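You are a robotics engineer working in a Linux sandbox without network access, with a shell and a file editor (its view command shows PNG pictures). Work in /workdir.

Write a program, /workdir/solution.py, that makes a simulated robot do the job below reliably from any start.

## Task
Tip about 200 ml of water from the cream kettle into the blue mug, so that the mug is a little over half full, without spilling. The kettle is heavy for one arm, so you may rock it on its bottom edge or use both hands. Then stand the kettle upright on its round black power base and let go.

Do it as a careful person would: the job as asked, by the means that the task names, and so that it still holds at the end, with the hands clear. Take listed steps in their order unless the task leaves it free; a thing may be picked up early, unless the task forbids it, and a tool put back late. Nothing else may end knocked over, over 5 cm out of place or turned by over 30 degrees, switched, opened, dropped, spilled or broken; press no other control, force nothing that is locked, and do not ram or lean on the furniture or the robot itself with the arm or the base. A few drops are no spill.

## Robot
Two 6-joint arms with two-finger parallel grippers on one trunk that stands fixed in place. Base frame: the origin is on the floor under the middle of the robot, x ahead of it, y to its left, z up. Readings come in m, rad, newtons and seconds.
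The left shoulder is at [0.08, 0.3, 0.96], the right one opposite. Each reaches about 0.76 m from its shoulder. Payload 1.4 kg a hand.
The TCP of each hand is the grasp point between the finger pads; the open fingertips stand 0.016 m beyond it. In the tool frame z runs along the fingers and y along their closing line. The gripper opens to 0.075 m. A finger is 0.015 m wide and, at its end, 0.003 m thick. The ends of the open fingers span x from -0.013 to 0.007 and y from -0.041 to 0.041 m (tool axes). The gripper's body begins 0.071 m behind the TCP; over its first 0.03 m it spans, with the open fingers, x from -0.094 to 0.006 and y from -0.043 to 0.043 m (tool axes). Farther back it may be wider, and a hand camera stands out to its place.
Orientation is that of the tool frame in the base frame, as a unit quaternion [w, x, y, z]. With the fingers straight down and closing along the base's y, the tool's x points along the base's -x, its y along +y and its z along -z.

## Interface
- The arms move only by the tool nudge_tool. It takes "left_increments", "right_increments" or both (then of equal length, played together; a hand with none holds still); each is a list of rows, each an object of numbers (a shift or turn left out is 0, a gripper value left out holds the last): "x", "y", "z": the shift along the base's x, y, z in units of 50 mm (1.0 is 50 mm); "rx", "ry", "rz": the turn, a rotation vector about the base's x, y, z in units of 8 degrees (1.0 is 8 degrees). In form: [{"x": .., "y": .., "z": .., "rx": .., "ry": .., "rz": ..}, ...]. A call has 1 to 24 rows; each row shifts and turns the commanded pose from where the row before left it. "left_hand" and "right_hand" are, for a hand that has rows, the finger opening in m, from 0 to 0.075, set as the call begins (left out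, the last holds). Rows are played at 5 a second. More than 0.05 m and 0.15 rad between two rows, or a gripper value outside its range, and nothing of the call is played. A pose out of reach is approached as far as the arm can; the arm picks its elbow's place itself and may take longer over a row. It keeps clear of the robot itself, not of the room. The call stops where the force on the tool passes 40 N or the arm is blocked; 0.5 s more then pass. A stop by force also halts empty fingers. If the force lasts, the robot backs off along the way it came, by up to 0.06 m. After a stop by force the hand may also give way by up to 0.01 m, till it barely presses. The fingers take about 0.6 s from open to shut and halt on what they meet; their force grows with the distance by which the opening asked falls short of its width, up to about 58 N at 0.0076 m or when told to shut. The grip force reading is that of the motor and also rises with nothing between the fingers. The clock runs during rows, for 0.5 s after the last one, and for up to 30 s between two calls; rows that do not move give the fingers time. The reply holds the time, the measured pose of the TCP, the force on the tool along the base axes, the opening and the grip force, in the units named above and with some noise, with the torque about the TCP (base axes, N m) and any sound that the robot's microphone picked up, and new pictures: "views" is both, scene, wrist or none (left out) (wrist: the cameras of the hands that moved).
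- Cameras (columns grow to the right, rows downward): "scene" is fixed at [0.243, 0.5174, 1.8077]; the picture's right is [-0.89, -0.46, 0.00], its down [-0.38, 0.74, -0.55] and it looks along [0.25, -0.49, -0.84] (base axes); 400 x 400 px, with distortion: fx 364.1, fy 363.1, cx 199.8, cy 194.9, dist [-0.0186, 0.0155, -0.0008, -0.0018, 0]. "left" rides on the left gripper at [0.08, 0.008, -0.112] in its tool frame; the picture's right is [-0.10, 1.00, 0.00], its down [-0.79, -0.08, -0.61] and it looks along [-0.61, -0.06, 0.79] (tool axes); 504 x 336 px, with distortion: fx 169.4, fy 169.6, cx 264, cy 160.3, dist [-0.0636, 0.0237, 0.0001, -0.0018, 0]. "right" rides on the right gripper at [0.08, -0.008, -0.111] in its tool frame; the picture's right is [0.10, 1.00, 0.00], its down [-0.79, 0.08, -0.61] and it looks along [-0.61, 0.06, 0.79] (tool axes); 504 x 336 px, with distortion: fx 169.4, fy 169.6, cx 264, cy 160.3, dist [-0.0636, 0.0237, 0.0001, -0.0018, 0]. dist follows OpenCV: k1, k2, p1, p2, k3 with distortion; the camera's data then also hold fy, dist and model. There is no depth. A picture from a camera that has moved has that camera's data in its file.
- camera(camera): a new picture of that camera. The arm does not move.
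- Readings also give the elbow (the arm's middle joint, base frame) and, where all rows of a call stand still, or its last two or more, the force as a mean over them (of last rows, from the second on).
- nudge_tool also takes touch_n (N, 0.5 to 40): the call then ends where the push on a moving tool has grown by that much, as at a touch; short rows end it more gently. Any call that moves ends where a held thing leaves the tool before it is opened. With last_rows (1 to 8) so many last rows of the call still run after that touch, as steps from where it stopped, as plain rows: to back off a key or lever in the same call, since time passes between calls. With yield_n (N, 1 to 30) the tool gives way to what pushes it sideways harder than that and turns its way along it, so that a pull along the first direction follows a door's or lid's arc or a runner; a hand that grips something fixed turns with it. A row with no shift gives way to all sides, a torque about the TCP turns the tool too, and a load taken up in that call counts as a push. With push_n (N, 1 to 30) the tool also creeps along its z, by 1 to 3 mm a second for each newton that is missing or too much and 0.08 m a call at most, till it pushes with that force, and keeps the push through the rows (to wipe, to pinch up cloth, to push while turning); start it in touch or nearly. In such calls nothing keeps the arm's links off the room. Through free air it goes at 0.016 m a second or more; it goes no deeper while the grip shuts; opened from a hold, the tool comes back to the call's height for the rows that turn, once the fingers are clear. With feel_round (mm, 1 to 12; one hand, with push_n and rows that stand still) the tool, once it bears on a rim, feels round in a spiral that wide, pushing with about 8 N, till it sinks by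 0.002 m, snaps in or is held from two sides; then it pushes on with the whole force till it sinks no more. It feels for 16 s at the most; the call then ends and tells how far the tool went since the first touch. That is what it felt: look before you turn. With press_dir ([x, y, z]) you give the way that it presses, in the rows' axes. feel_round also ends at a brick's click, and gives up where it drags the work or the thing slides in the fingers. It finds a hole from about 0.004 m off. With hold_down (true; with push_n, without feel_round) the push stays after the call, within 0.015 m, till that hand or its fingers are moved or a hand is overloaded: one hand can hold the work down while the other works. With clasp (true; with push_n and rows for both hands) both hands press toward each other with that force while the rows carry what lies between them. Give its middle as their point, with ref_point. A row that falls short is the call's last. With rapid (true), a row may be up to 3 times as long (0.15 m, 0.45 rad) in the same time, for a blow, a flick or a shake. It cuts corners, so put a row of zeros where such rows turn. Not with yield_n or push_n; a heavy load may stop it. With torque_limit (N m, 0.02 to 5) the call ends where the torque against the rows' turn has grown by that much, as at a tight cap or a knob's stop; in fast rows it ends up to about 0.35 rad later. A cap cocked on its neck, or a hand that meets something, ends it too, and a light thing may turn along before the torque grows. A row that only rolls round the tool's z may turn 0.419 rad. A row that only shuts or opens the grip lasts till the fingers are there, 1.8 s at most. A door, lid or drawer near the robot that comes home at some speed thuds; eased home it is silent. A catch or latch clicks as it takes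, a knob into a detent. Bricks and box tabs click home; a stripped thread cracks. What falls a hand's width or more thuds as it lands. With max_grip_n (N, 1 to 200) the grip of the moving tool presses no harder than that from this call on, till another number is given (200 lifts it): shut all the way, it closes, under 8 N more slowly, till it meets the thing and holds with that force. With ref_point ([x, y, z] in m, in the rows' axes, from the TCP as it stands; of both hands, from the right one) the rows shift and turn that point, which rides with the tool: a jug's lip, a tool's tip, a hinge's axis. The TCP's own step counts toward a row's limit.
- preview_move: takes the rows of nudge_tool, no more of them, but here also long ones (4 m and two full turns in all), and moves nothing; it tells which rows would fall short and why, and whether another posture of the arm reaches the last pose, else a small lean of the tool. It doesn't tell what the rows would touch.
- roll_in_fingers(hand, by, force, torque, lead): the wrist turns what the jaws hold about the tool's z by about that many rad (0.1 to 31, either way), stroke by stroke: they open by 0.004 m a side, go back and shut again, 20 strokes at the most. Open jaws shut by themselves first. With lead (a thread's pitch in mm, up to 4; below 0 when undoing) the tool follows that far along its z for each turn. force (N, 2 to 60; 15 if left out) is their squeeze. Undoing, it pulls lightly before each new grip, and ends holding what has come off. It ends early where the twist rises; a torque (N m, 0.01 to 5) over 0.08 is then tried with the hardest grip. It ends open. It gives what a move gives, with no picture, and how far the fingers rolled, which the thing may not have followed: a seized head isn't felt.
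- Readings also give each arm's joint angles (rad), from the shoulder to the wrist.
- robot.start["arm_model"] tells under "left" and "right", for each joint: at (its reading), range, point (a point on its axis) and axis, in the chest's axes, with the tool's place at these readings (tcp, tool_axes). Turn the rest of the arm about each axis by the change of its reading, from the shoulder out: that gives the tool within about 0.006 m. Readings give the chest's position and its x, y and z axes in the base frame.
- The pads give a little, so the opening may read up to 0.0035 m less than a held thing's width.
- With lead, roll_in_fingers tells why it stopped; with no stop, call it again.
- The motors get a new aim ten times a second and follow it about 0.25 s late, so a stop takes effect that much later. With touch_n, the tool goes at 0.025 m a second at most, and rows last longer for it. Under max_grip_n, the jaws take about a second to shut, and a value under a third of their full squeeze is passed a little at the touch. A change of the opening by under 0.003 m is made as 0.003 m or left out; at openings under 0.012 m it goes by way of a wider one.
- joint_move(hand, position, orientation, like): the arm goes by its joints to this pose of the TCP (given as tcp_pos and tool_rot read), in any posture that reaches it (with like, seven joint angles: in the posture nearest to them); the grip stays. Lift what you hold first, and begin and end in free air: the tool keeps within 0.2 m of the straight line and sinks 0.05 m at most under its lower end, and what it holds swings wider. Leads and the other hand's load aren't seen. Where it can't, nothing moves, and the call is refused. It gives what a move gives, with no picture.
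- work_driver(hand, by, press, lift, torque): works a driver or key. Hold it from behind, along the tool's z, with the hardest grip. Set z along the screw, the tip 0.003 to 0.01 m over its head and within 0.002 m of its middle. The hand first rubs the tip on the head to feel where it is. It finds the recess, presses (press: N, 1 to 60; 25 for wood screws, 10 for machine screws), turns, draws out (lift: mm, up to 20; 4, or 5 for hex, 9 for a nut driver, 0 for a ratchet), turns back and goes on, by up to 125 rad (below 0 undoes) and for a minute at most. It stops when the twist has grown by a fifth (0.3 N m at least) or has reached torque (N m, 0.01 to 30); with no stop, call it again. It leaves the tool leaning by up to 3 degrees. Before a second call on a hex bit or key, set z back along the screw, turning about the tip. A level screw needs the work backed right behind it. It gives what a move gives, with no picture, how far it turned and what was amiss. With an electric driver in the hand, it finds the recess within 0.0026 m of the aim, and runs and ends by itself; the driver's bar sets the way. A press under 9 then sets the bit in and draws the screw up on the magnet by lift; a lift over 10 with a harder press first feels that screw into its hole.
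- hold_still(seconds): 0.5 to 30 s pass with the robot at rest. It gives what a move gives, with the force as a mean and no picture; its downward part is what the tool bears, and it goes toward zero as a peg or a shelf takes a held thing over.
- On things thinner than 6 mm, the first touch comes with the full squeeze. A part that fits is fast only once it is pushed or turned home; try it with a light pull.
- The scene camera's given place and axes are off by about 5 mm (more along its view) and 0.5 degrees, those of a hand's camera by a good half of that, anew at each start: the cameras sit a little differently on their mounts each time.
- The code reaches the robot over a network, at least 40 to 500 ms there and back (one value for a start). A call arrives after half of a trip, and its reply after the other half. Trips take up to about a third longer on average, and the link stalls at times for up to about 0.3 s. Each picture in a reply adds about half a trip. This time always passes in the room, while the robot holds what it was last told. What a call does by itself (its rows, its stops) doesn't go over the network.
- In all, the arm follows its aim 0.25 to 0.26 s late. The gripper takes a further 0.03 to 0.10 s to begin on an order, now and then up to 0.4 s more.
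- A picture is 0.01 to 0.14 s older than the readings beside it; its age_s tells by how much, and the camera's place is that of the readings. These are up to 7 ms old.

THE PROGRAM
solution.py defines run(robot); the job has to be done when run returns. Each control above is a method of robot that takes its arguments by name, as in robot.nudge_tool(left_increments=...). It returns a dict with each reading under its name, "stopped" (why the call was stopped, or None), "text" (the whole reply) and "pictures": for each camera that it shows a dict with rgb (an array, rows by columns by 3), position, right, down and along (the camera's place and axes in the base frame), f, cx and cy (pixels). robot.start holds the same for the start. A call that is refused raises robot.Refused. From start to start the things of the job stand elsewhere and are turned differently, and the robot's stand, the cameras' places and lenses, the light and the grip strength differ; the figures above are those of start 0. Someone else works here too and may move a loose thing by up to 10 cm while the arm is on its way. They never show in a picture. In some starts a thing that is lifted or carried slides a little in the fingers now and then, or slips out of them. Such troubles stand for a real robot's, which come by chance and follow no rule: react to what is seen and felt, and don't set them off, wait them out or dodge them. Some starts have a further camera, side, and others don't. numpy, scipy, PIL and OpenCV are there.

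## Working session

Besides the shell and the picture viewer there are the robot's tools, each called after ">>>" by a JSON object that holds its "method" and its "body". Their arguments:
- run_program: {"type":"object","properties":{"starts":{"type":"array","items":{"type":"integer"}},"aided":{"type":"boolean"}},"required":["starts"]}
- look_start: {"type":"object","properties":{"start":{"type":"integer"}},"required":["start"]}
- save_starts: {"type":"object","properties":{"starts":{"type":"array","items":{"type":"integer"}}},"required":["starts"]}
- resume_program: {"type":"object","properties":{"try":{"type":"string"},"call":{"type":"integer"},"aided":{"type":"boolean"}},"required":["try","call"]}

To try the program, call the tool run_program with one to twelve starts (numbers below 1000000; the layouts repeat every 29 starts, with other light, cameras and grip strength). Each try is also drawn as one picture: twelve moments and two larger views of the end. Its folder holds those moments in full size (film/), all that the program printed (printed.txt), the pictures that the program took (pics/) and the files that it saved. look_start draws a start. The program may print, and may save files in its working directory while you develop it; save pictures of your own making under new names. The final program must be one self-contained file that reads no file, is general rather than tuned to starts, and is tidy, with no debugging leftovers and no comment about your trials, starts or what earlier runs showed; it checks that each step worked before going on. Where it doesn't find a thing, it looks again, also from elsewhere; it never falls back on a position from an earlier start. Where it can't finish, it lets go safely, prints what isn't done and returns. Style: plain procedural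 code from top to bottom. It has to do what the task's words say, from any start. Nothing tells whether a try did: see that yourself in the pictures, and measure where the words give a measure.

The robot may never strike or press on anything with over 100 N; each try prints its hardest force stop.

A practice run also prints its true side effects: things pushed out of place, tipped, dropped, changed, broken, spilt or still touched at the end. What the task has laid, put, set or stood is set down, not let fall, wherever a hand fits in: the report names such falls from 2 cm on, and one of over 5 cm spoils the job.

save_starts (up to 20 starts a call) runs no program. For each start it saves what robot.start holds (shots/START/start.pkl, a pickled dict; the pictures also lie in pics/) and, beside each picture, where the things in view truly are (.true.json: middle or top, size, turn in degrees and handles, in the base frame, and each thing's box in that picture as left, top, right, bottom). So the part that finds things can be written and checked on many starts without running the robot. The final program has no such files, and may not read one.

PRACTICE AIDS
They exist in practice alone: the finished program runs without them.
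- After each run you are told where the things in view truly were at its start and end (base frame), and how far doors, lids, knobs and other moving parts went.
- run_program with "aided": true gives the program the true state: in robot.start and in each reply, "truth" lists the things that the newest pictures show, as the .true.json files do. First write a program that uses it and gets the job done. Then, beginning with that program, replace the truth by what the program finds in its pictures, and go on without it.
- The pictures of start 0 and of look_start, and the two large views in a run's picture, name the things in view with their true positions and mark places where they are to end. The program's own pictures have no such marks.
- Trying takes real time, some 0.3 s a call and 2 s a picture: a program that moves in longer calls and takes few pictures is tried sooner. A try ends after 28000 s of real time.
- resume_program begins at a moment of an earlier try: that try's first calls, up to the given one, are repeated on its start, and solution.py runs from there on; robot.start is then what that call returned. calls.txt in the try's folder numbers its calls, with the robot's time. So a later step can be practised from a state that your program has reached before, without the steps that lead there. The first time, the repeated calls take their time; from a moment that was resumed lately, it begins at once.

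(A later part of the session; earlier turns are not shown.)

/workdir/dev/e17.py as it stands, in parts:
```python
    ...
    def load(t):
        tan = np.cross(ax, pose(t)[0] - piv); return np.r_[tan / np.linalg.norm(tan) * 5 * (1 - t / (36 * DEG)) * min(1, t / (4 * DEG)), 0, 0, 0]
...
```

```bash
cd /workdir; cat src/20_see.py; cat src/dbg.py; cat dev/common.py; cat dev/mk.sh
```

```text
# The things. A kettle's axes stand on the middle of its foot, x toward the spout; a mug's x is its handle.
BENCH, FOOT = 0.86, 0.876
S = dict(r0=0.0815, r1=0.0594, band=0.016, top=0.196, beak=0.0767, beakw=0.25, base=0.0896, basez=0.003,
         h0=0.1778, h1=0.1052, h2=0.1217, h2z=0.159, h3=0.1268, h3z=0.069, h4=0.1163, h4z=0.0465, h5=0.0358, tube=0.0109,
         ga=77.0, gw=0.0128, g0=0.034, g1=0.1404,
         mr=0.0393, mfoot=0.037, mtop=0.095, mh1=0.0708, mh1z=0.053, mh2=0.0318, mtube=0.006)
DARK, BLUE, ANY = 0, 1, 2


def kettle_radius(z):
    return S['r0'] + (S['r1'] - S['r0']) * z / 0.196


def ring(radius, z, count):
    angles = np.linspace(-np.pi, np.pi, count, endpoint=False)
    return np.c_[radius * np.cos(angles), radius * np.sin(angles), np.full(count, z)]


def edge(points, inside, kind, keep=True, closed=False):
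    """Rows of an outline: a point, its tangent, the way to the thing's own side, and the kind of edge."""
    along = np.roll(points, -1, 0) - np.roll(points, 1, 0) if closed else np.gradient(points, axis=0)
    inward = inside - points
    along, inward = (v / np.linalg.norm(v, axis=1, keepdims=True) for v in (along, inward))
    return np.c_[points, along, inward, np.full(len(points), kind), np.broadcast_to(keep, len(points))]


def smooth_path(corners, count):
    """Evenly spaced points on a rounded path through (x, z) corners."""
    path = np.array([[x, 0, z] for x, z in corners])
    lengths = np.r_[0, np.cumsum(np.linalg.norm(np.diff(path, axis=0), axis=1))]
    return np.stack([np.interp(np.linspace(0, lengths[-1], count), lengths, c) for c in path.T], 1)


def tube_edges(path, radius, eye, kind):
    aside = np.cross(np.gradient(path, axis=0), eye - path)
    aside *= radius / np.linalg.norm(aside, axis=1, keepdims=True)
    return [edge(path + sign * aside, path, kind) for sign in (-1, 1)]


def cone_edges(low, high, eye, kind, count):
    """The two sides of a cone's silhouette, between rings given as (radius, z)."""
    slope = (high[0] - low[0]) / (high[1] - low[1])
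    half = np.arccos(np.clip((low[0] + slope * (eye[2] - low[1])) / flat(eye), -1, 1))
    radii, heights = np.linspace(low, high, count).T
    axis = heights[:, None] * UP
    return [edge(axis + radii[:, None] * unit(bearing(eye) + sign * half), axis, kind, 0 < half < np.pi) for sign in (-1, 1)]


def drop_hidden(rows, eye, radius_at, top):
    """Unmarks the rows that lie behind a round body."""
    sight = eye - rows[:, :3]
    sight /= np.linalg.norm(sight, axis=1, keepdims=True)
    probe = rows[:, None, :3] + sight[:, None] * np.linspace(0.004, 0.24, 40)[:, None]
    z = probe[..., 2]
    within = (z > 0) & (z < top) & (np.hypot(probe[..., 0], probe[..., 1]) < radius_at(z) - 0.0015)
    rows[within.any(1), 10] = 0
    return rows


def handle_path(count):
    return smooth_path([(-0.066, S['h0']), (-S['h1'], S['h0']), (-S['h2'], S['h2z']), (-S['h3'], S['h3z']), (-S['h4'], S['h4z']), (-0.080, S['h5'])], count)


def kettle_outline(eye):
    rim = ring(S['r1'], S['top'], 64)
    rim[:, :2] *= 1 + (S['beak'] / S['r1'] - 1) * np.exp(-(np.arctan2(rim[:, 1:2], rim[:, :1]) / S['beakw']) ** 2)
    band = ring(kettle_radius(S['band']), S['band'], 64)
    heights = np.r_[np.linspace(S['g0'], S['g1'], 12), S['g1'], np.linspace(S['g1'], S['g0'], 12), S['g0']]
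    across = np.r_[np.full(12, -S['gw']), 0, np.full(12, S['gw']), 0]
    angles = S['ga'] * DEG + across / kettle_radius(heights)
    gauge = np.c_[kettle_radius(heights) * np.cos(angles), kettle_radius(heights) * np.sin(angles), heights]
    near = lambda points: (points * (eye - points))[:, :2].sum(1) > 0.25 * np.hypot(*points[:, :2].T) * np.linalg.norm(eye - points, axis=1)
    handle = handle_path(22)
    body = np.vstack([edge(rim, (S['top'] + 0.006) * UP, DARK, closed=True),
                      edge(band, band - UP, DARK, near(band), closed=True),
                      edge(gauge, gauge.mean(0), DARK, near(gauge), closed=True),
                      *cone_edges((kettle_radius(0.03), 0.03), (kettle_radius(0.18), 0.18), eye, ANY, 14)])
    sight = (eye - body[:, :3]) / np.linalg.norm(eye - body[:, :3], axis=1, keepdims=True)
    offset = handle_path(40)[None] - body[:, None, :3]
    ahead = (offset * sight[:, None]).sum(2)
    body[((ahead > 0) & ((offset**2).sum(2) - ahead**2 < 0.015**2)).any(1), 10] = 0
    return drop_hidden(np.vstack([body, *tube_edges(handle, S['tube'], eye, DARK)]), eye, kettle_radius, 0.195)


def base_outline(eye, kettle_on=True):
    low, high = ring(S['base'], BENCH - FOOT, 48), ring(S['base'], S['basez'], 48)
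    front = (low * (eye - low))[:, :2].sum(1) > 0
    rows = np.vstack([edge(low, 0 * UP, DARK, front, closed=True), edge(high, 0 * UP, DARK, ~front, closed=True)])
    return drop_hidden(rows, eye, lambda z: kettle_radius(z) + 0.008, 0.2)


def mug_outline(eye):
    rim, foot = ring(S['mr'], S['mtop'], 36), ring(S['mfoot'], 0.002, 36)
    front = (foot * (eye - foot))[:, :2].sum(1) > 0
    t = np.linspace(-1.3, 1.3, 12)
    handle = np.c_[0.039 + (S['mh1'] - 0.039) * np.cos(t), 0 * t, S['mh1z'] + S['mh2'] * np.sin(t)]
    rows = np.vstack([edge(rim, S['mtop'] * UP, ANY, closed=True), edge(foot, 0.01 * UP, BLUE, front, closed=True),
                      *cone_edges((S['mfoot'], 0.012), (S['mr'], 0.085), eye, BLUE, 8), *tube_edges(handle, S['mtube'], eye, ANY)])
    return drop_hidden(rows, eye, lambda z: 0.038, 0.094)


def project(picture, points):
    """Pixels of points in the base frame."""
    offset = points - picture["position"]
    depth = np.maximum(offset @ picture["along"], 0.01)
    x, y = (np.clip(offset @ picture[way] / depth, -2, 2) for way in ("right", "down"))
    k1, k2, p1, p2, k3 = picture.get("dist", np.zeros(5))
    r2 = x * x + y * y
    grow = 1 + r2 * (k1 + r2 * (k2 + r2 * k3))
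    u = x * grow + 2 * p1 * x * y + p2 * (r2 + 2 * x * x)
    v = y * grow + 2 * p2 * x * y + p1 * (r2 + 2 * y * y)
    return np.stack([picture["f"] * u + picture["cx"], picture.get("fy", picture["f"]) * v + picture["cy"]], -1)


def robot_mask(picture, camera):
    """The pixels that the robot's own arms and hands may cover."""
    mask = np.zeros(picture["rgb"].shape[:2], np.uint8)
    for side in SHOULDER:
        place, axes = measured(side)
        half = grip_width(side) / 2
        parts = [[(x, sign * y, z) for z, xs, ys in ((0.018, (-0.013, 0.007), (half, half + 0.004)),
                                                     (-0.062, (-0.09, 0.007), (half, half + 0.028))) for x in xs for y in ys] for sign in (-1, 1)]
        parts.append([(x, y, z) for x in (-0.094, 0.008) for y in (-0.05, 0.05) for z in (-0.055, -0.14)])
        for part in parts:
            corners = project(picture, place + np.array(part) @ axes.T)
            cv2.fillConvexPoly(mask, cv2.convexHull(corners.astype(np.int32)), 1)
        if side != camera:
            points = arm_points(side, joints_for(side, place, axes)[0])[0]
            for point in np.vstack([np.linspace(a, b, 8) for a, b in zip(points[:3], points[1:4])]):
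                depth = (point - picture["position"]) @ picture["along"]
                if depth > 0.08:
                    cv2.circle(mask, project(picture, point).astype(int).tolist(), int(0.05 * picture["f"] / depth), 1, -1)
    return cv2.dilate(mask, np.ones((7, 7), np.uint8))


def prepare(picture, camera):
    """Adds layers to a picture: brightness and warmth of colour against the light nearby, and 1 where the robot isn't in the way."""
    picture = {key: np.array(value, float) if key in ("position", "right", "down", "along") else value
               for key, value in picture.items()}
    rgb = cv2.GaussianBlur(picture["rgb"].astype(np.float32), (0, 0), 0.7)
    light = cv2.GaussianBlur(rgb.mean(2), (0, 0), 12) + 30
    shade, warmth = rgb.mean(2) / light, (rgb[..., 0] - rgb[..., 2]) / light
    picture["layers"] = np.dstack([shade, warmth, 1 - robot_mask(picture, camera)]).astype(np.float32)
    picture["pivot"] = measured(camera)[0] if camera in SHOULDER else picture["position"]
    return picture


def sample(layers, pixels):
    """The layers at pixels of any shape; 0 beyond the picture."""
    grid = pixels.reshape(-1, pixels.shape[-2], 2).astype(np.float32)
    values = [cv2.remap(layers, part[..., 0], part[..., 1], cv2.INTER_LINEAR) for part in np.array_split(grid, len(grid) // 30000 + 1)]
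    return np.concatenate(values).reshape(*pixels.shape[:-1], -1)


def edge_strength(layers, pixels, normals, kinds, gap=1.0):
    """How well the picture shows edges of these kinds at pixels (..., n, 2), and whether they can be seen."""
    inner, outer = sample(layers, pixels + gap * normals), sample(layers, pixels - gap * normals)
    darker, bluer = np.moveaxis(outer - inner, -1, 0)[:2]
    strength = np.where(kinds == DARK, darker, np.where(kinds == BLUE, bluer, np.hypot(darker, 1.5 * bluer)))
    seen = np.minimum(inner[..., 2], outer[..., 2]) > 0.99
    return np.maximum(strength, 0) * seen, seen


def as_read(picture, points, error):
    """Where points seem to be for a camera whose pose is off by error (a turn about its pivot, then a shift)."""
    return picture["pivot"] + (points - picture["pivot"] - error[3:6]) @ turn(error[:3])


def outline_in(picture, model, values):
    """The model's visible outline: a function that gives its pixels for other values, its normals and its kinds."""
    eye = picture["pivot"] + values[3:6] + turn(values[:3]) @ (picture["position"] - picture["pivot"])
    parts = [outline((eye - origin) @ axes) for outline, origin, axes in model(values[6:])]
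    parts = [rows[rows[:, 10] > 0] for rows in parts]

    def pixels(values, nudge=None):
        points = [origin + (rows[:, :3] + (0 if nudge is None else 0.001 * rows[:, nudge:nudge + 3])) @ axes.T
                  for rows, (_, origin, axes) in zip(parts, model(values[6:]))]
        return project(picture, as_read(picture, np.vstack(points), values))

    here = pixels(values)
    along, inward = pixels(values, 3) - here, pixels(values, 6) - here
    normals = along[:, ::-1] * [1, -1] / (np.linalg.norm(along, axis=1, keepdims=True) + 1e-9)
    normals *= np.sign((normals * inward).sum(1, keepdims=True))
    return pixels, normals, np.vstack(parts)[:, 9]


def refine(picture, model, values, prior, spread, reaches=(6, 4, 3, 2, 2)):
    """Pulls the model onto the picture's edges. Gives the values, the share of edges found and the share in sight."""
    free = np.flatnonzero(spread)
    for reach in reaches:
        pixels, normals, kinds = outline_in(picture, model, values)
        here, offsets = pixels(values), np.arange(-reach, reach + 0.1, 0.25)
        strength, seen = edge_strength(picture["layers"], here + offsets[:, None, None] * normals, normals, kinds)
        best = np.argmax(strength * np.exp(-0.5 * (offsets[:, None] / (1.2 * reach)) ** 2) ** 0.5, 0)
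        miss, height = offsets[best], strength[best, np.arange(len(best))]
        trust = np.clip((height - 0.03) / 0.12, 0, 1) * seen.all(0) * (np.abs(miss) < reach)
        slopes = np.stack([((pixels(values + 1e-4 * np.eye(len(values))[k]) - here) * normals).sum(1) / 1e-4 for k in free], 1)
        step = np.zeros(len(free))
        for _ in range(4):
            weight = trust / (1 + ((miss - slopes @ step) / (0.3 * reach)) ** 2) / 1.5**2
            step = np.linalg.solve(slopes.T @ (weight[:, None] * slopes) + np.diag(spread[free] ** -2.0),
                                   slopes.T @ (weight * miss) + (prior - values)[free] / spread[free] ** 2)
        values = values.copy()
        values[free] += step
    in_sight = seen.all(0)
    found = trust * np.exp(-0.5 * (miss - slopes @ step) ** 2)
    return values, found.sum() / max(in_sight.sum(), 1), in_sight.mean()


def kettle_axes(spout, tilt=0.0, lean=0.0):
    return about("z", spout) @ about("y", tilt) @ about("x", lean)


def standing_kettle(values):
    """Values: the kettle's x, y and spout bearing, and the base's offset from it."""
    x, y, spout, base_x, base_y = values
    return [(kettle_outline, np.array([x, y, FOOT]), about("z", spout)),
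            (base_outline, np.array([x + base_x, y + base_y, FOOT]), np.eye(3))]


def standing_mug(values):
    """Values: the mug's x, y and handle bearing."""
    return [(mug_outline, np.array([values[0], values[1], BENCH]), about("z", values[2]))]


def slide_into_place(picture, model, values, spread, span):
    """Slides the outline over the picture, by up to span pixels, to where it fits best."""
    pixels, normals, kinds = outline_in(picture, model, values)
    here, steps = pixels(values), np.arange(-span, span + 1, 2.0)
    shifts = np.stack(np.meshgrid(steps, steps), -1).reshape(-1, 1, 2)
    strength = edge_strength(picture["layers"], here + shifts, normals, kinds, 2.5)[0]
    best = shifts[np.argmax(np.minimum(strength, 0.4).mean(1)), 0]
    slopes = np.stack([(pixels(values + 1e-4 * step) - here).mean(0) / 1e-4 for step in np.eye(len(values))], 1)
    weighted = slopes * spread**2
    return values + weighted.T @ np.linalg.solve(weighted @ slopes.T, best)


def look_by_hand(robot, side, model, guess, spread, span=30, doubt=1.0):
    """Fits a thing in a hand's picture and learns the error of that hand's reading. None if it isn't there."""
    picture = prepare(snap(robot, side), side)
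    prior = np.r_[state[side]["error"], guess]
    spread = np.r_[doubt * np.repeat([3 * DEG, 0.01], 3), spread]
    values = slide_into_place(picture, model, prior, spread, span)
    values, found, in_sight = refine(picture, model, values, prior, spread)
    print(f'  fit {side} rot{fmt(values[:3] / DEG)} sh{fmt(values[3:6] * 1000)} d{fmt((values[6:] - guess) * 1000, 0)} q={found:.2f} s={in_sight:.2f}')
    FITS.append((picture, model.__name__, values, prior, spread)); pickle.dump(FITS, open('fits.pkl', 'wb'))
    if found < 0.4 or in_sight < 0.25:
        return None
    state[side]["error"] = values[:6]
    return values[6:]


import pickle
np.set_printoptions(precision=3, suppress=True, linewidth=170)
LOG = []; FITS = []
def fmt(v, n=1): return '[' + ' '.join(f'{x:.{n}f}' for x in v) + ']'
def truth():
    T = {}
    for t in state["reply"].get("truth", []):
        if t['name'] == 'mug' and t['centre'][0] > 0.72: continue
        T[t['name']] = t
    return T
def true_kettle():
    k = truth()['kettle']; a = k['yaw'] * DEG
    return np.r_[k['centre'][:2], 0.876] - 0.0315 * unit(a), a
def true_mug():
    k = truth()['mug']; a = k['yaw'] * DEG
    return np.r_[k['centre'][:2], 0.86] - 0.019 * unit(a), a
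def say(side, tag=''):
    r = state["reply"]; p, R = actual(side); w = sent(side); T = truth()
    LOG.append((tag, side, w, state[side]['told'], {k: v for k, v in r.items() if k != 'pictures'})); pickle.dump(LOG, open('log.pkl', 'wb'))
    s = f"{tag:6s} {r['clock']:.0f} {side[0]} p={fmt(p,3)} ypr={fmt(Rotation.from_matrix(R@LEVEL_HAND.T).as_euler('ZYX')/DEG,0)} e={fmt((p-w[0])*1000,0)} r={fmt(turn_of(R@w[1].T)/DEG,0)} w={grip_width(side)*1000:.1f}"
    k = T.get('kettle')
    if k: s += f" K{fmt(true_kettle()[0][:2],3)} y{k['yaw']:.0f} t{k['tilt']}"
    k = T.get('kettle base')
    if k: s += f" B{fmt(k['centre'][:2],3)} y{k['yaw']:.0f}"
    k = T.get('mug')
    if k: s += f" M{fmt(true_mug()[0][:2],3)} y{k['yaw']:.0f} z{k['foot_top_z'][0]} t{k['tilt']}"
    for n in ('kettle', 'mug'):
        x = {a: v for a, v in T.get(n, {}).items() if a not in ('name', 'centre', 'size', 'yaw', 'tilt', 'foot_top_z', 'handles', 'box')}
        if x: s += f' {x}'
    for n in ('kettle lid', 'kettle switch'):
        if n in T and abs(T[n]['now']) > 0.5: s += f" {n[7:]}{T[n]['now']}"
    print(s)
def snap(robot, cam):
    r = robot.camera(camera=cam)
    if 'truth' in r: state["reply"] = {**state["reply"], 'truth': r['truth']}
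    return r["pictures"][cam]
STATES = {}
RESUMED = None
class Spy:
    def __init__(self, robot):
        self.robot, self.start, self.Refused, self.n = robot, robot.start, robot.Refused, RESUMED[0] if RESUMED else 0
    def __getattr__(self, name):
        def call(*a, **k):
            r = getattr(self.robot, name)(*a, **k); self.n += 1
            STATES[self.n] = pickle.dumps({k: v for k, v in state.items() if k not in ('reply', 'pictures')} | {'reply': {k: v for k, v in (r if 'clock' in r and 'left_tcp_pos' in r else state['reply']).items() if k != 'pictures'}})
            pickle.dump(STATES, open('states.pkl', 'wb'))
            return r
        return call
def begin(robot):
    state["reply"] = robot.start
    if RESUMED: state.update(pickle.loads(RESUMED[1]))
    else:
        for side in SHOULDER: restart_from_here(side)
    return Spy(robot)

def knob_of(c, a):
    k = c - 0.013 * unit(a); k[2] = 1.088
    return k
def knob_pose(side, knob, off):
    h = bearing(knob - SHOULDER[side]) + off
    for p in np.arange(5, -8.5, -1) * DEG:
        R = hand(h, p); place = knob - 0.002 * R[:, 2]
        if spare_reach(side, place, R) > 0.006: break
    return place, R
def span(side, knob):
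    for off in np.arange(32, -1, -2) * DEG:
        if spare_reach(side, *knob_pose(side, knob, off)) > 0.003: break
    return off
def relax(robot, side):
    p, R = actual(side); w = sent(side)
    follow(robot, side, [(np.r_[p[:2], w[0][2]], w[1])] * 2)
def drag(robot, side, d):
    p, R = sent(side); u = d / np.linalg.norm(d); n = int(np.linalg.norm(d) / 0.004) + 1
    follow(robot, side, [(p + d * k / n, R) for k in range(1, n + 1)], loads=[np.r_[min(k, 4) * 1.2 * u - 1.5 * UP, 0, 0, 0] for k in range(1, n + 1)])
    follow(robot, side, [sent(side)] * 2)
def raise_arms(robot):
    for side in SHOULDER:
        p = measured(side)[0]
        move(robot, side, np.r_[p[:2], max(p[2], 0.98)])
        move(robot, side, np.r_[0.36, SHOULDER[side][1], 1.12], hand(0, 50 * DEG))
def aided_turn(robot, side, shift, want):
    c0, a0 = true_kettle()
    knob = knob_of(c0, a0); p, R = knob_pose(side, knob, 0)
    move(robot, side, p - 0.09 * R[:, 2] + 0.035 * UP, R, opening=0.06)
    move(robot, side, p + 0.025 * UP, step=0.015); move(robot, side, p - 0.008 * UP, step=0.008)
    set_fingers(robot, side, 0.0); relax(robot, side)
    if np.linalg.norm(shift) > 0: drag(robot, side, shift * (1 + 0.0075 / np.linalg.norm(shift)))
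    for stroke in range(5):
        c, a = true_kettle(); left = wrap(want - a)
        if left < 3 * DEG: break
        knob = knob_of(c, a); half = min(span(side, knob), left / 2)
        set_fingers(robot, side, 0.04, rows=2)
        p, R = knob_pose(side, knob, -half); p = p - 0.004 * UP
        follow(robot, side, line(side, p, R))
        set_fingers(robot, side, 0.0, rows=4); relax(robot, side)
        p, R = sent(side); c = p + 0.013 * unit(a) + 0.002 * R[:, 2]
        n = int(2 * half / (3 * DEG)) + 1
        Q = [about('z', 2 * half * k / n) for k in range(1, n + 1)]
        follow(robot, side, [(c + q @ (p - c), q @ R) for q in Q] + [(c + Q[-1] @ (p - c), Q[-1] @ R)], loads=[np.r_[0, 0, 0, 0, 0, 0.3]] * n + [np.zeros(6)])
    set_fingers(robot, side, 0.06, rows=3)
    p, R = sent(side); move(robot, side, p + 0.035 * UP - 0.02 * R[:, 2], step=0.015); move(robot, side, p + 0.04 * UP - 0.12 * R[:, 2])

COM = np.array([0.004, 0, 0.072]); LIP = np.array([0.0767, 0, 0.196]); TOE = np.array([0.08, 0, 0])
def held(origin, axes):
    G, Rr = state['grasp']; return origin + axes @ G, axes @ Rr
def weight(origin, axes, W):
    p = held(origin, axes)[0]; return np.r_[W * UP, np.cross(origin + axes @ COM - p, W * UP)]
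def at(point, local, phi, tilt):
    K = kettle_axes(phi, tilt); return point - K @ local, K
def rock_load(origin, axes, tilt, W=14.5):
    p = held(origin, axes)[0]; piv = origin + axes @ TOE; ax = axes[:, 1]
    need = -np.cross(origin + axes @ COM - piv, -W * UP) @ ax
    tan = np.cross(ax, p - piv)
    return np.r_[tan / (tan @ tan) * need * min(1, tilt / (4 * DEG)), 0, 0, 0]
def lag_now(side): return np.linalg.norm(state[side]['told'][0] - measured(side)[0]) * 1000
def kettle_now(side):
    p, R = actual(side); G, Rr = state['grasp']; K = R @ Rr.T; return p - K @ G, K
def tell(robot, side, tag):
    snap(robot, 'scene'); o, K = kettle_now(side); k = truth().get('kettle', {})
    print(f"{tag} lag={lag_now(side):.0f} e={fmt((actual(side)[0]-sent(side)[0])*1000,0)} r={fmt(turn_of(actual(side)[1]@sent(side)[1].T)/DEG,0)} tilt={np.arccos(K[2,2])/DEG:.1f} mid={fmt(o+K@[-0.0315,0,0.098],3)} true={k.get('centre')} t{k.get('tilt')} low={k.get('foot_top_z',[0])[0]} w={grip_width(side)*1000:.1f} F={fmt(state['reply'][side+'_force'],0)}")
#!/bin/sh
# mk.sh NAME [RUN CALL [KEY]]
cd /workdir; cat $(ls src/[1-8]*.py) src/dbg.py dev/common.py dev/$1.py > solution.py
[ -n "$2" ] && python -c "
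import pickle;print('\\nRESUMED =',repr(($3,pickle.load(open('runs/$2/states.pkl','rb'))[${4:-$3}])))" >> solution.py
python -c "import ast;ast.parse(open('solution.py').read())"
```

```bash
cd /workdir; cat dev/e18.py; echo ------; cat dev/e19.py; echo ------; cat dev/e20.py; echo -----; cat dev/vis.py; cat dev/shots.py; cat dev/m.py; cat dev/crop.py; cat runs/033_start6/printed.txt; ls runs/033_start6 runs/033_start6/*/ | head -60
```

```text
def run(robot):
    robot = begin(robot); snap(robot, 'scene')
    c0, a0 = true_kettle(); side = 'left'
    raise_arms(robot)
    K = np.r_[c0[:2], a0 + np.pi, 0, 0]; sp = [0, 0, 0, 0.004, 0.004]
    knob = knob_of(c0, a0); p, R = knob_pose(side, knob, 12 * DEG)
    move(robot, side, p - 0.17 * R[:, 2] + 0.03 * UP, hand(bearing(knob - SHOULDER[side]), 25 * DEG), opening=0.06); look_by_hand(robot, side, standing_kettle, K, sp)
    move(robot, side, p - 0.08 * R[:, 2] + 0.03 * UP, R); move(robot, side, p + 0.025 * UP, step=0.015); move(robot, side, p, step=0.008)
    set_fingers(robot, side, 0.0); relax(robot, side); say(side, 'knob')
    drag(robot, side, 0.04 * unit(bearing(SHOULDER[side] - knob))); say(side, 'drag')
    p, R = sent(side); c = p + 0.013 * unit(a0); Q = [about('z', -k * 3 * DEG) for k in range(1, 10)]
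    follow(robot, side, [(c + q @ (p - c), q @ R) for q in Q + Q[-1:]], loads=[np.r_[0, 0, 0, 0, 0, -0.3]] * len(Q) + [np.zeros(6)]); say(side, 'turn')
    set_fingers(robot, side, 0.06, rows=3)
    p, R = sent(side); move(robot, side, p + 0.035 * UP - 0.02 * R[:, 2], step=0.015); move(robot, side, p + 0.04 * UP - 0.14 * R[:, 2])
    c, a = true_kettle(); phi = a + np.pi; K = np.r_[c[:2], phi, 0, 0]
    bar = c + 0.1225 * unit(a) + 0.14 * UP; R = hand(phi - 85 * DEG, -5 * DEG)
    move(robot, side, bar - 0.13 * R[:, 2] + 0.03 * UP, hand(phi - 85 * DEG, 20 * DEG)); look_by_hand(robot, side, standing_kettle, K, sp)
    move(robot, side, bar - 0.05 * R[:, 2], R, opening=0.05)
    move(robot, side, bar + 0.004 * R[:, 2], R, step=0.01)
    set_fingers(robot, side, 0.0); say(side, 'grip')
    c, a = true_kettle(); phi = a + np.pi; K0 = kettle_axes(phi); p0, R0 = actual(side)
    state['grasp'] = (K0.T @ (p0 - c), K0.T @ R0); piv = c + K0 @ TOE; state['rock'] = (piv, phi); print('G', state['grasp'][0])
    T = np.arange(2.5, 50.1, 2.5) * DEG; P = [at(piv, TOE, phi, t) for t in T]
    follow(robot, side, [held(*x) for x in P], loads=[rock_load(*x, t) for x, t in zip(P, T)]); tell(robot, side, 'rocked')
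    print('call', robot.n)
    hop(robot, side)
def hop(robot, side):
    piv, phi = state['rock']; t = 50 * DEG; G = state['grasp'][0]
    start = held(*at(piv, TOE, phi, t))[0]; goal = np.array([0.47, 0.16, 1.22]); phi1 = 30 * DEG
    P, L = [], []
    for k in range(1, 24):
        s = np.clip((k - 5) / 16, 0, 1); s = s * s * (3 - 2 * s); up = min(k / 8, 1)
        p = start + (goal - start) * [s, s, up]
        P.append(at(p, G, phi + (phi1 - phi) * s, t)); L.append(weight(*P[-1], 14.5 * min(k / 5, 1)))
    print('spare', min(joints_for(side, *held(*x))[1] for x in P))
    follow(robot, side, [held(*x) for x in P], loads=L); tell(robot, side, 'hop'); print('call', robot.n)
    follow(robot, side, [held(*P[-1])] * 3, loads=L[-1:] * 3); tell(robot, side, 'zero')
------
def jerr(side): return fmt((joints_for(side, *measured(side))[0] - joints_for(side, *state[side]['told'])[0]) / DEG)
def run(robot):
    robot = begin(robot); snap(robot, 'scene'); side = 'left'
    c, a = true_kettle(); phi = a + np.pi; K0 = kettle_axes(phi); p0, R0 = actual(side)
    state['grasp'] = (K0.T @ (p0 - c), K0.T @ R0); piv = c + K0 @ TOE; state['rock'] = (piv, phi)
    t = 25 * DEG
    T = np.linspace(0, t, 11)[1:]; P = [at(piv, TOE, phi, x) for x in T]
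    follow(robot, side, [held(*x) for x in P], loads=[rock_load(*x, t) for x, t in zip(P, T)]); tell(robot, side, 'rocked')
    G = state['grasp'][0]
    start = held(*at(piv, TOE, phi, t))[0]; goal = np.array([0.36, 0.1, 1.22]); phi1 = 0 * DEG
    P, L = [], []
    for k in range(1, 23):
        s = np.clip((k - 5) / 16, 0, 1); s = s * s * (3 - 2 * s); up = np.interp(k, [0, 6, 14], [0, 0.25, 1])
        p = start + (goal - start) * [s, s, up]
        P.append(at(p, G, phi + (phi1 - phi) * s, t)); L.append(weight(*P[-1], 14.5 * min(k / 5, 1)))
    def show(tag):
        tell(robot, side, tag); j = joints_for(side, *measured(side))[0]
        print('   got', jerr(side), 'model', fmt(give(side, j, weight(*kettle_now(side), 14.5)) / DEG), 'call', robot.n)
    ok = follow(robot, side, [held(*x) for x in P], loads=L); show('hop')
    if ok: ok = follow(robot, side, [held(*P[-1])] * 3, loads=L[-1:] * 3); show('zero')
    for t1 in (35, 45, 55):
        if not ok: return
        P = [at(goal, G, phi1, x) for x in np.linspace(t, t1 * DEG, 5)[1:]]; t = t1 * DEG
        ok = follow(robot, side, [held(*x) for x in P], loads=[weight(*x, 14.5) for x in P]); show(f't{t1}')
------
def run(robot):
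    robot = begin(robot); side = 'left'
    def raw(d, rz=0, n=2):
        p = measured(side)[0]
        r = state['reply'] = robot.nudge_tool(left_increments=[dict(zip(('x', 'y', 'z', 'rz'), np.r_[np.array(d) / 50 / n, rz / 8 / n].tolist()))] * n)
        state[side]['told'] = (state[side]['told'][0] + np.array(d) / 1000, about('z', rz * DEG) @ state[side]['told'][1])
        print(d, rz, 'moved', fmt((measured(side)[0] - p) * 1000, 0), f'lag {lag_now(side):.0f}', fmt((state[side]['told'][0] - measured(side)[0]) * 1000, 0), r['stopped'])
        return not r['stopped']
    if not raw([160, 0, 20], 0, 8): return
    for k in range(8):
        if not raw([5, 0, 3], 6): return
    for k in range(8):
        if not raw([15, 0, 3], 0): return
-----
import sys,glob,pickle,json,os; sys.path.insert(0,'/workdir/dev')
for f in sorted(glob.glob('/workdir/src/[12]*.py')): exec(compile(open(f).read(),f,'exec'))
from shots import load,loadpic
from mont import mont
np.set_printoptions(precision=4,suppress=True,linewidth=170)
def tk(T):
    k=T['kettle'];a=k['yaw']*DEG;return np.r_[np.array(k['centre'][:2])-0.0315*unit(a)[:2],wrap(a+np.pi),0,0]
def tm(T):
    k=T['mug'];a=k['yaw']*DEG;return np.r_[np.array(k['centre'][:2])-0.019*unit(a)[:2],a]
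def wristpic(path,width=0.075):
    "a saved wrist picture; the hand's pose is rebuilt from the camera's"
    c=loadpic(path);side=path.split('_')[-1];sg=1 if side=='left' else -1
    M=np.array([[-0.10*sg,1,0],[-0.79,-0.08*sg,-0.61],[-0.61,-0.06*sg,0.79]]).T
    u,_,v=np.linalg.svd(np.c_[c['right'],c['down'],c['along']]@M.T);R=u@v
    p=c['position']-R@[0.08,0.008*sg,-0.112];q=Rotation.from_matrix(R).as_quat()
    other='right' if sg==1 else 'left'
    state['reply']={side+'_tcp_pos':p,side+'_tool_rot':q[[3,0,1,2]],side+'_grip_width':width,other+'_tcp_pos':[0.0,-0.7*sg,0.8],other+'_tool_rot':[0,0,1,0],other+'_grip_width':0.075}
    return prepare(c,side)
def overlay(pic,model,values,s=3,margin=14,mask=False):
    im=pic['rgb'][...,::-1].copy()
    if mask: im[pic['layers'][...,2]<0.5,2]=120
    im=cv2.resize(im,None,fx=s,fy=s,interpolation=cv2.INTER_CUBIC)
    px,n,k=outline_in(pic,model,values);u=(px(values)+0.5)*s-0.5
    for x,kk in zip(u,k): cv2.circle(im,tuple(np.round(x*16).astype(int).tolist()),16,[(0,255,0),(0,255,255),(0,0,255)][int(kk)],-1,cv2.LINE_AA,4)
    a=np.maximum(u.min(0)-margin*s,0).astype(int);b=(u.max(0)+margin*s).astype(int)
    return im[a[1]:b[1],a[0]:b[0]].copy()
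def coarse(pic,model,values,span=40):
    px,n,k=outline_in(pic,model,values);g=np.arange(-span,span+1,2.0);sh=np.stack(np.meshgrid(g,g),-1).reshape(-1,1,2)
    st,seen=edge_strength(pic['layers'],px(values)+sh,n,k,2.5);b=sh[np.argmax(np.minimum(st,0.4).mean(1)),0]
    J=np.stack([(px(values+1e-4*np.eye(len(values))[i])-px(values)).mean(0)/1e-4 for i in range(6)],1);W=np.diag([0.05]*3+[0.01]*3)**2
    v=values.copy();v[:6]+=W@J.T@np.linalg.solve(J@W@J.T,b);return v
import pickle,json,glob,numpy as np
def load(s):
    d=pickle.load(open(f'/workdir/shots/{s}/start.pkl','rb'));T={}
    for f in glob.glob(f'/workdir/shots/{s}/pics/*.true.json'):
        for t in json.load(open(f))['things']:
            if t['name']=='mug' and t['centre'][0]>0.7: T['white mug']=t
            else: T[t['name']]=t
    return d,T
def loadpic(path):
    import cv2
    c=json.load(open(path+'.json'))
    for k in('position','right','down','along'): c[k]=np.array(c[k])
    c['rgb']=cv2.imread(path+'.png')[...,::-1].copy();return c
def mugaxis(m):
    a=np.radians(m['yaw']);return np.array(m['centre'][:2])-0.019*np.array([np.cos(a),np.sin(a)])
import sys,glob,os,cv2
sys.path.insert(0,'/workdir/dev')
from mont import mont
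# usage: m.py out cols scale files...
out,cols,scale=sys.argv[1],int(sys.argv[2]),float(sys.argv[3]);fs=sys.argv[4:]
mont(fs,cols,f'/workdir/view/{out}.png',scale,[os.path.basename(f)[:-4] for f in fs])
import sys,os,cv2
sys.path.insert(0,'/workdir/dev')
from mont import mont
# crop.py out cols scale x0 y0 x1 y1 files
out,cols,scale=sys.argv[1],int(sys.argv[2]),float(sys.argv[3]);x0,y0,x1,y1=map(int,sys.argv[4:8]);fs=sys.argv[8:]
mont([cv2.imread(f)[y0:y1,x0:x1] for f in fs],cols,f'/workdir/view/{out}.png',scale,[os.path.basename(f)[:3] for f in fs])
rocked lag=32 e=[2 1 -3] r=[-0 -4 0] tilt=23.8 mid=[0.761 0.115 1.011] true=[0.757, 0.116, 1.005] t23 low=0.872 w=22.0 F=[7 -6 -3]
hop lag=81 e=[19 -1 -6] r=[-4 5 3] tilt=30.7 mid=[0.430 0.100 1.132] true=[0.445, 0.095, 1.133] t29 low=0.992 w=22.0 F=[6 -3 -12]
   got [-0.2 7.7 4.6 1.5 -3.4 -9.5] model [-0.0 -4.0 -4.2 -4.6 8.7 3.2] call 28
zero lag=81 e=[19 -1 -6] r=[-4 6 3] tilt=30.8 mid=[0.430 0.100 1.132] true=[0.445, 0.095, 1.133] t29 low=0.992 w=22.0 F=[6 -2 -12]
   got [-0.2 7.7 4.7 1.5 -3.3 -9.5] model [-0.0 -4.0 -4.2 -4.6 8.6 3.2] call 30
t35 lag=79 e=[14 -2 -7] r=[-3 5 3] tilt=40.3 mid=[0.410 0.098 1.124] true=[0.426, 0.094, 1.123] t38 low=0.977 w=22.0 F=[8 0 -14]
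   got [-0.4 6.6 6.7 -0.7 -3.1 -7.8] model [-0.0 -3.7 -3.9 -4.0 7.9 1.2] call 32
t45 lag=74 e=[12 -1 -9] r=[-3 5 3] tilt=49.8 mid=[0.393 0.099 1.117] true=[0.41, 0.093, 1.114] t47 low=0.966 w=22.0 F=[0 0 -18]
   got [-0.3 5.6 7.6 -2.2 -2.1 -5.7] model [-0.0 -3.5 -3.7 -3.3 7.0 -0.8] call 34
t55 lag=69 e=[8 -1 -10] r=[-3 4 3] tilt=59.5 mid=[0.373 0.098 1.114] true=[0.391, 0.093, 1.108] t57 low=0.959 w=22.0 F=[-6 -1 -18]
   got [-0.4 4.1 8.4 -2.4 -1.0 -3.1] model [-0.0 -3.2 -3.5 -2.7 5.8 -2.9] call 36
runs/033_start6:
calls.txt
film
film.png
pics
printed.txt
solution.py
states.pkl

runs/033_start6/film/:
00_35s.png
01_37s.png
02_40s.png
03_40s.png
04_46s.png
05_46s.png
06_47s.png
07_49s.png
08_51s.png
09_51s.png
10_52s.png
11_52s.png

runs/033_start6/pics/:
032_scene.json
032_scene.png
034_scene.json
034_scene.png
037_scene.json
037_scene.png
039_scene.json
039_scene.png
041_scene.json
041_scene.png
043_scene.json
043_scene.png
045_scene.json
045_scene.png
```

```bash
cd /workdir; cat shots/6/pics/000_scene.true.json | python -c "
import json,sys
d=json.load(sys.stdin)
for t in (d if isinstance(d,list) else d.get('things',d)): print(t)
"; cat dev/lag3.py
```

```text
{'name': 'kettle', 'centre': [0.76, 0.087, 0.974], 'size': [0.219, 0.156, 0.196], 'yaw': -90.0, 'tilt': 0, 'foot_top_z': [0.876, 1.072], 'handles': [[0.76, -0.007, 0.989]], 'box': [51, 175, 122, 278]}
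{'name': 'mug', 'centre': [0.382, 0.188, 0.907], 'size': [0.116, 0.078, 0.095], 'yaw': 48.0, 'tilt': 0, 'foot_top_z': [0.86, 0.955], 'handles': [[0.418, 0.228, 0.915]], 'box': [227, 218, 252, 255]}
{'name': 'kettle base', 'centre': [0.76, 0.118, 0.871], 'size': [0.179, 0.179, 0.023], 'yaw': -90.0, 'tilt': 0, 'foot_top_z': [0.86, 0.883], 'box': [57, 227, 127, 284]}
{'name': 'ukulele a string', 'centre': [0.394, -0.227, 0.929], 'handles': [[0.395, -0.14, 0.93]], 'moves': 'slides', 'axis': [0.0, 0.0, -1.0], 'now': -0.0, 'shut_open': [0.0, 0.003], 'box': [187, 88, 209, 163]}
{'name': 'ukulele e string', 'centre': [0.405, -0.227, 0.929], 'handles': [[0.408, -0.14, 0.93]], 'moves': 'slides', 'axis': [0.0, 0.0, -1.0], 'now': -0.0, 'shut_open': [0.0, 0.003], 'box': [184, 88, 205, 165]}
{'name': 'ukulele c string', 'centre': [0.417, -0.228, 0.929], 'handles': [[0.42, -0.141, 0.93]], 'moves': 'slides', 'axis': [0.0, 0.0, -1.0], 'now': -0.0, 'shut_open': [0.0, 0.003], 'box': [181, 88, 200, 164]}
{'name': 'ukulele a peg', 'centre': [0.362, -0.427, 0.898], 'handles': [[0.361, -0.427, 0.898]], 'moves': 'turns', 'axis': [-1.0, 0.03, 0.0], 'pivot': [0.389, -0.428, 0.898], 'now': 0.0, 'shut_open': [-180.0, 180.0]}
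{'name': 'ukulele g string', 'centre': [0.428, -0.228, 0.929], 'handles': [[0.433, -0.141, 0.93]], 'moves': 'slides', 'axis': [0.0, 0.0, -1.0], 'now': -0.0, 'shut_open': [0.0, 0.003], 'box': [178, 88, 196, 166]}
{'name': 'ukulele e peg', 'centre': [0.36, -0.463, 0.898], 'handles': [[0.36, -0.463, 0.898]], 'moves': 'turns', 'axis': [-1.0, 0.03, 0.0], 'pivot': [0.388, -0.464, 0.898], 'now': 0.0, 'shut_open': [-180.0, 180.0]}
{'name': 'ukulele g peg', 'centre': [0.446, -0.43, 0.898], 'handles': [[0.447, -0.43, 0.898]], 'moves': 'turns', 'axis': [1.0, -0.03, 0.0], 'pivot': [0.419, -0.429, 0.898], 'now': -0.0, 'shut_open': [-180.0, 180.0], 'box': [166, 86, 175, 91]}
{'name': 'cleaning sponge', 'centre': [0.56, 0.18, 0.875], 'corners': [[0.52, 0.205, 0.882], [0.52, 0.155, 0.882], [0.6, 0.155, 0.878], [0.6, 0.205, 0.878]], 'top_z': 0.89, 'box': [153, 243, 186, 270]}
{'name': 'ukulele', 'centre': [0.41, -0.241, 0.894], 'size': [0.19, 0.541, 0.068], 'yaw': 178.0, 'tilt': 0, 'foot_top_z': [0.86, 0.928], 'box': [169, 67, 237, 206]}
{'name': 'ukulele c peg', 'centre': [0.445, -0.466, 0.898], 'handles': [[0.446, -0.466, 0.898]], 'moves': 'turns', 'axis': [1.0, -0.03, 0.0], 'pivot': [0.418, -0.465, 0.898], 'now': -0.0, 'shut_open': [-180.0, 180.0], 'box': [164, 78, 172, 83]}
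{'name': 'foam windscreen', 'centre': [0.54, -0.43, 0.889], 'corners': [[0.511, -0.445, 0.89], [0.561, -0.455, 0.89], [0.569, -0.415, 0.89], [0.519, -0.405, 0.89]], 'top_z': 0.92, 'box': [131, 84, 151, 104]}
{'name': 'bench tuner', 'centre': [0.56, -0.15, 0.87], 'size': [0.13, 0.06, 0.02], 'yaw': -90.0, 'tilt': 0, 'foot_top_z': [0.86, 0.88], 'box': [137, 145, 163, 182]}
{'name': 'hand microphone', 'centre': [0.39, -0.629, 0.884], 'size': [0.164, 0.047, 0.048], 'yaw': 95.0, 'tilt': 0, 'foot_top_z': [0.859, 0.908], 'box': [165, 38, 185, 68]}
exec(open('/workdir/src/10_arm.py').read()+open('/workdir/src/20_see.py').read()+open('/workdir/dev/common.py').read())
for s in SHOULDER: state[s]={'error':np.zeros(6)}
ST={'A1':((0.772,0.161),-45),'A2':((0.772,0.091),-45),'B1':((0.76,0.118),-90),'B2':((0.76,0.018),-90),'B3':((0.81,0.118),-90),'B4':((0.76,0.068),-90),'B5':((0.76,-0.032),-90)}
def lag(side,P,W=15):
    p,R=held(*P);j,sp=joints_for(side,p,R);g=give(side,j,weight(*P,W));j2=j+g+DROOP+FRICTION*np.sign(g)
    return np.linalg.norm(pose_for(side,j2)[0]-p)*1000,spare_reach(side,p,R)*1000,j
if __name__=='__main__':
  for st,(c,a0) in ST.items():
    for side,sg in (('left',-1),('right',-1),('right',1)):
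        if side=='right' and st[0]=='A':continue
        c0=np.r_[c,FOOT];h=bearing(c0-SHOULDER[side])
        for dr in (0,0.03):
            c1=c0-dr*unit(h);s=f'{st} {side[0]}{sg:+d} d{dr} '
            for rel in (30,45,60,75,90):
                phi=h-sg*rel*DEG
                state['grasp']=(np.array([-0.1225,0,0.14]),hand(sg*83*DEG,-10*DEG))
                piv=c1+0.08*unit(phi)
                s0=lag(side,at(piv,TOE,phi,0))[1]
                r=[lag(side,at(piv+0.02*UP,TOE,phi,t*DEG)) for t in (10,30)]
                s+=f'| {rel}({wrap(phi+np.pi-a0*DEG)/DEG:4.0f}) s{s0:4.0f} '+' '.join(f'{x[1]:3.0f}/{x[0]:3.0f}' for x in r)
            print(s)
```

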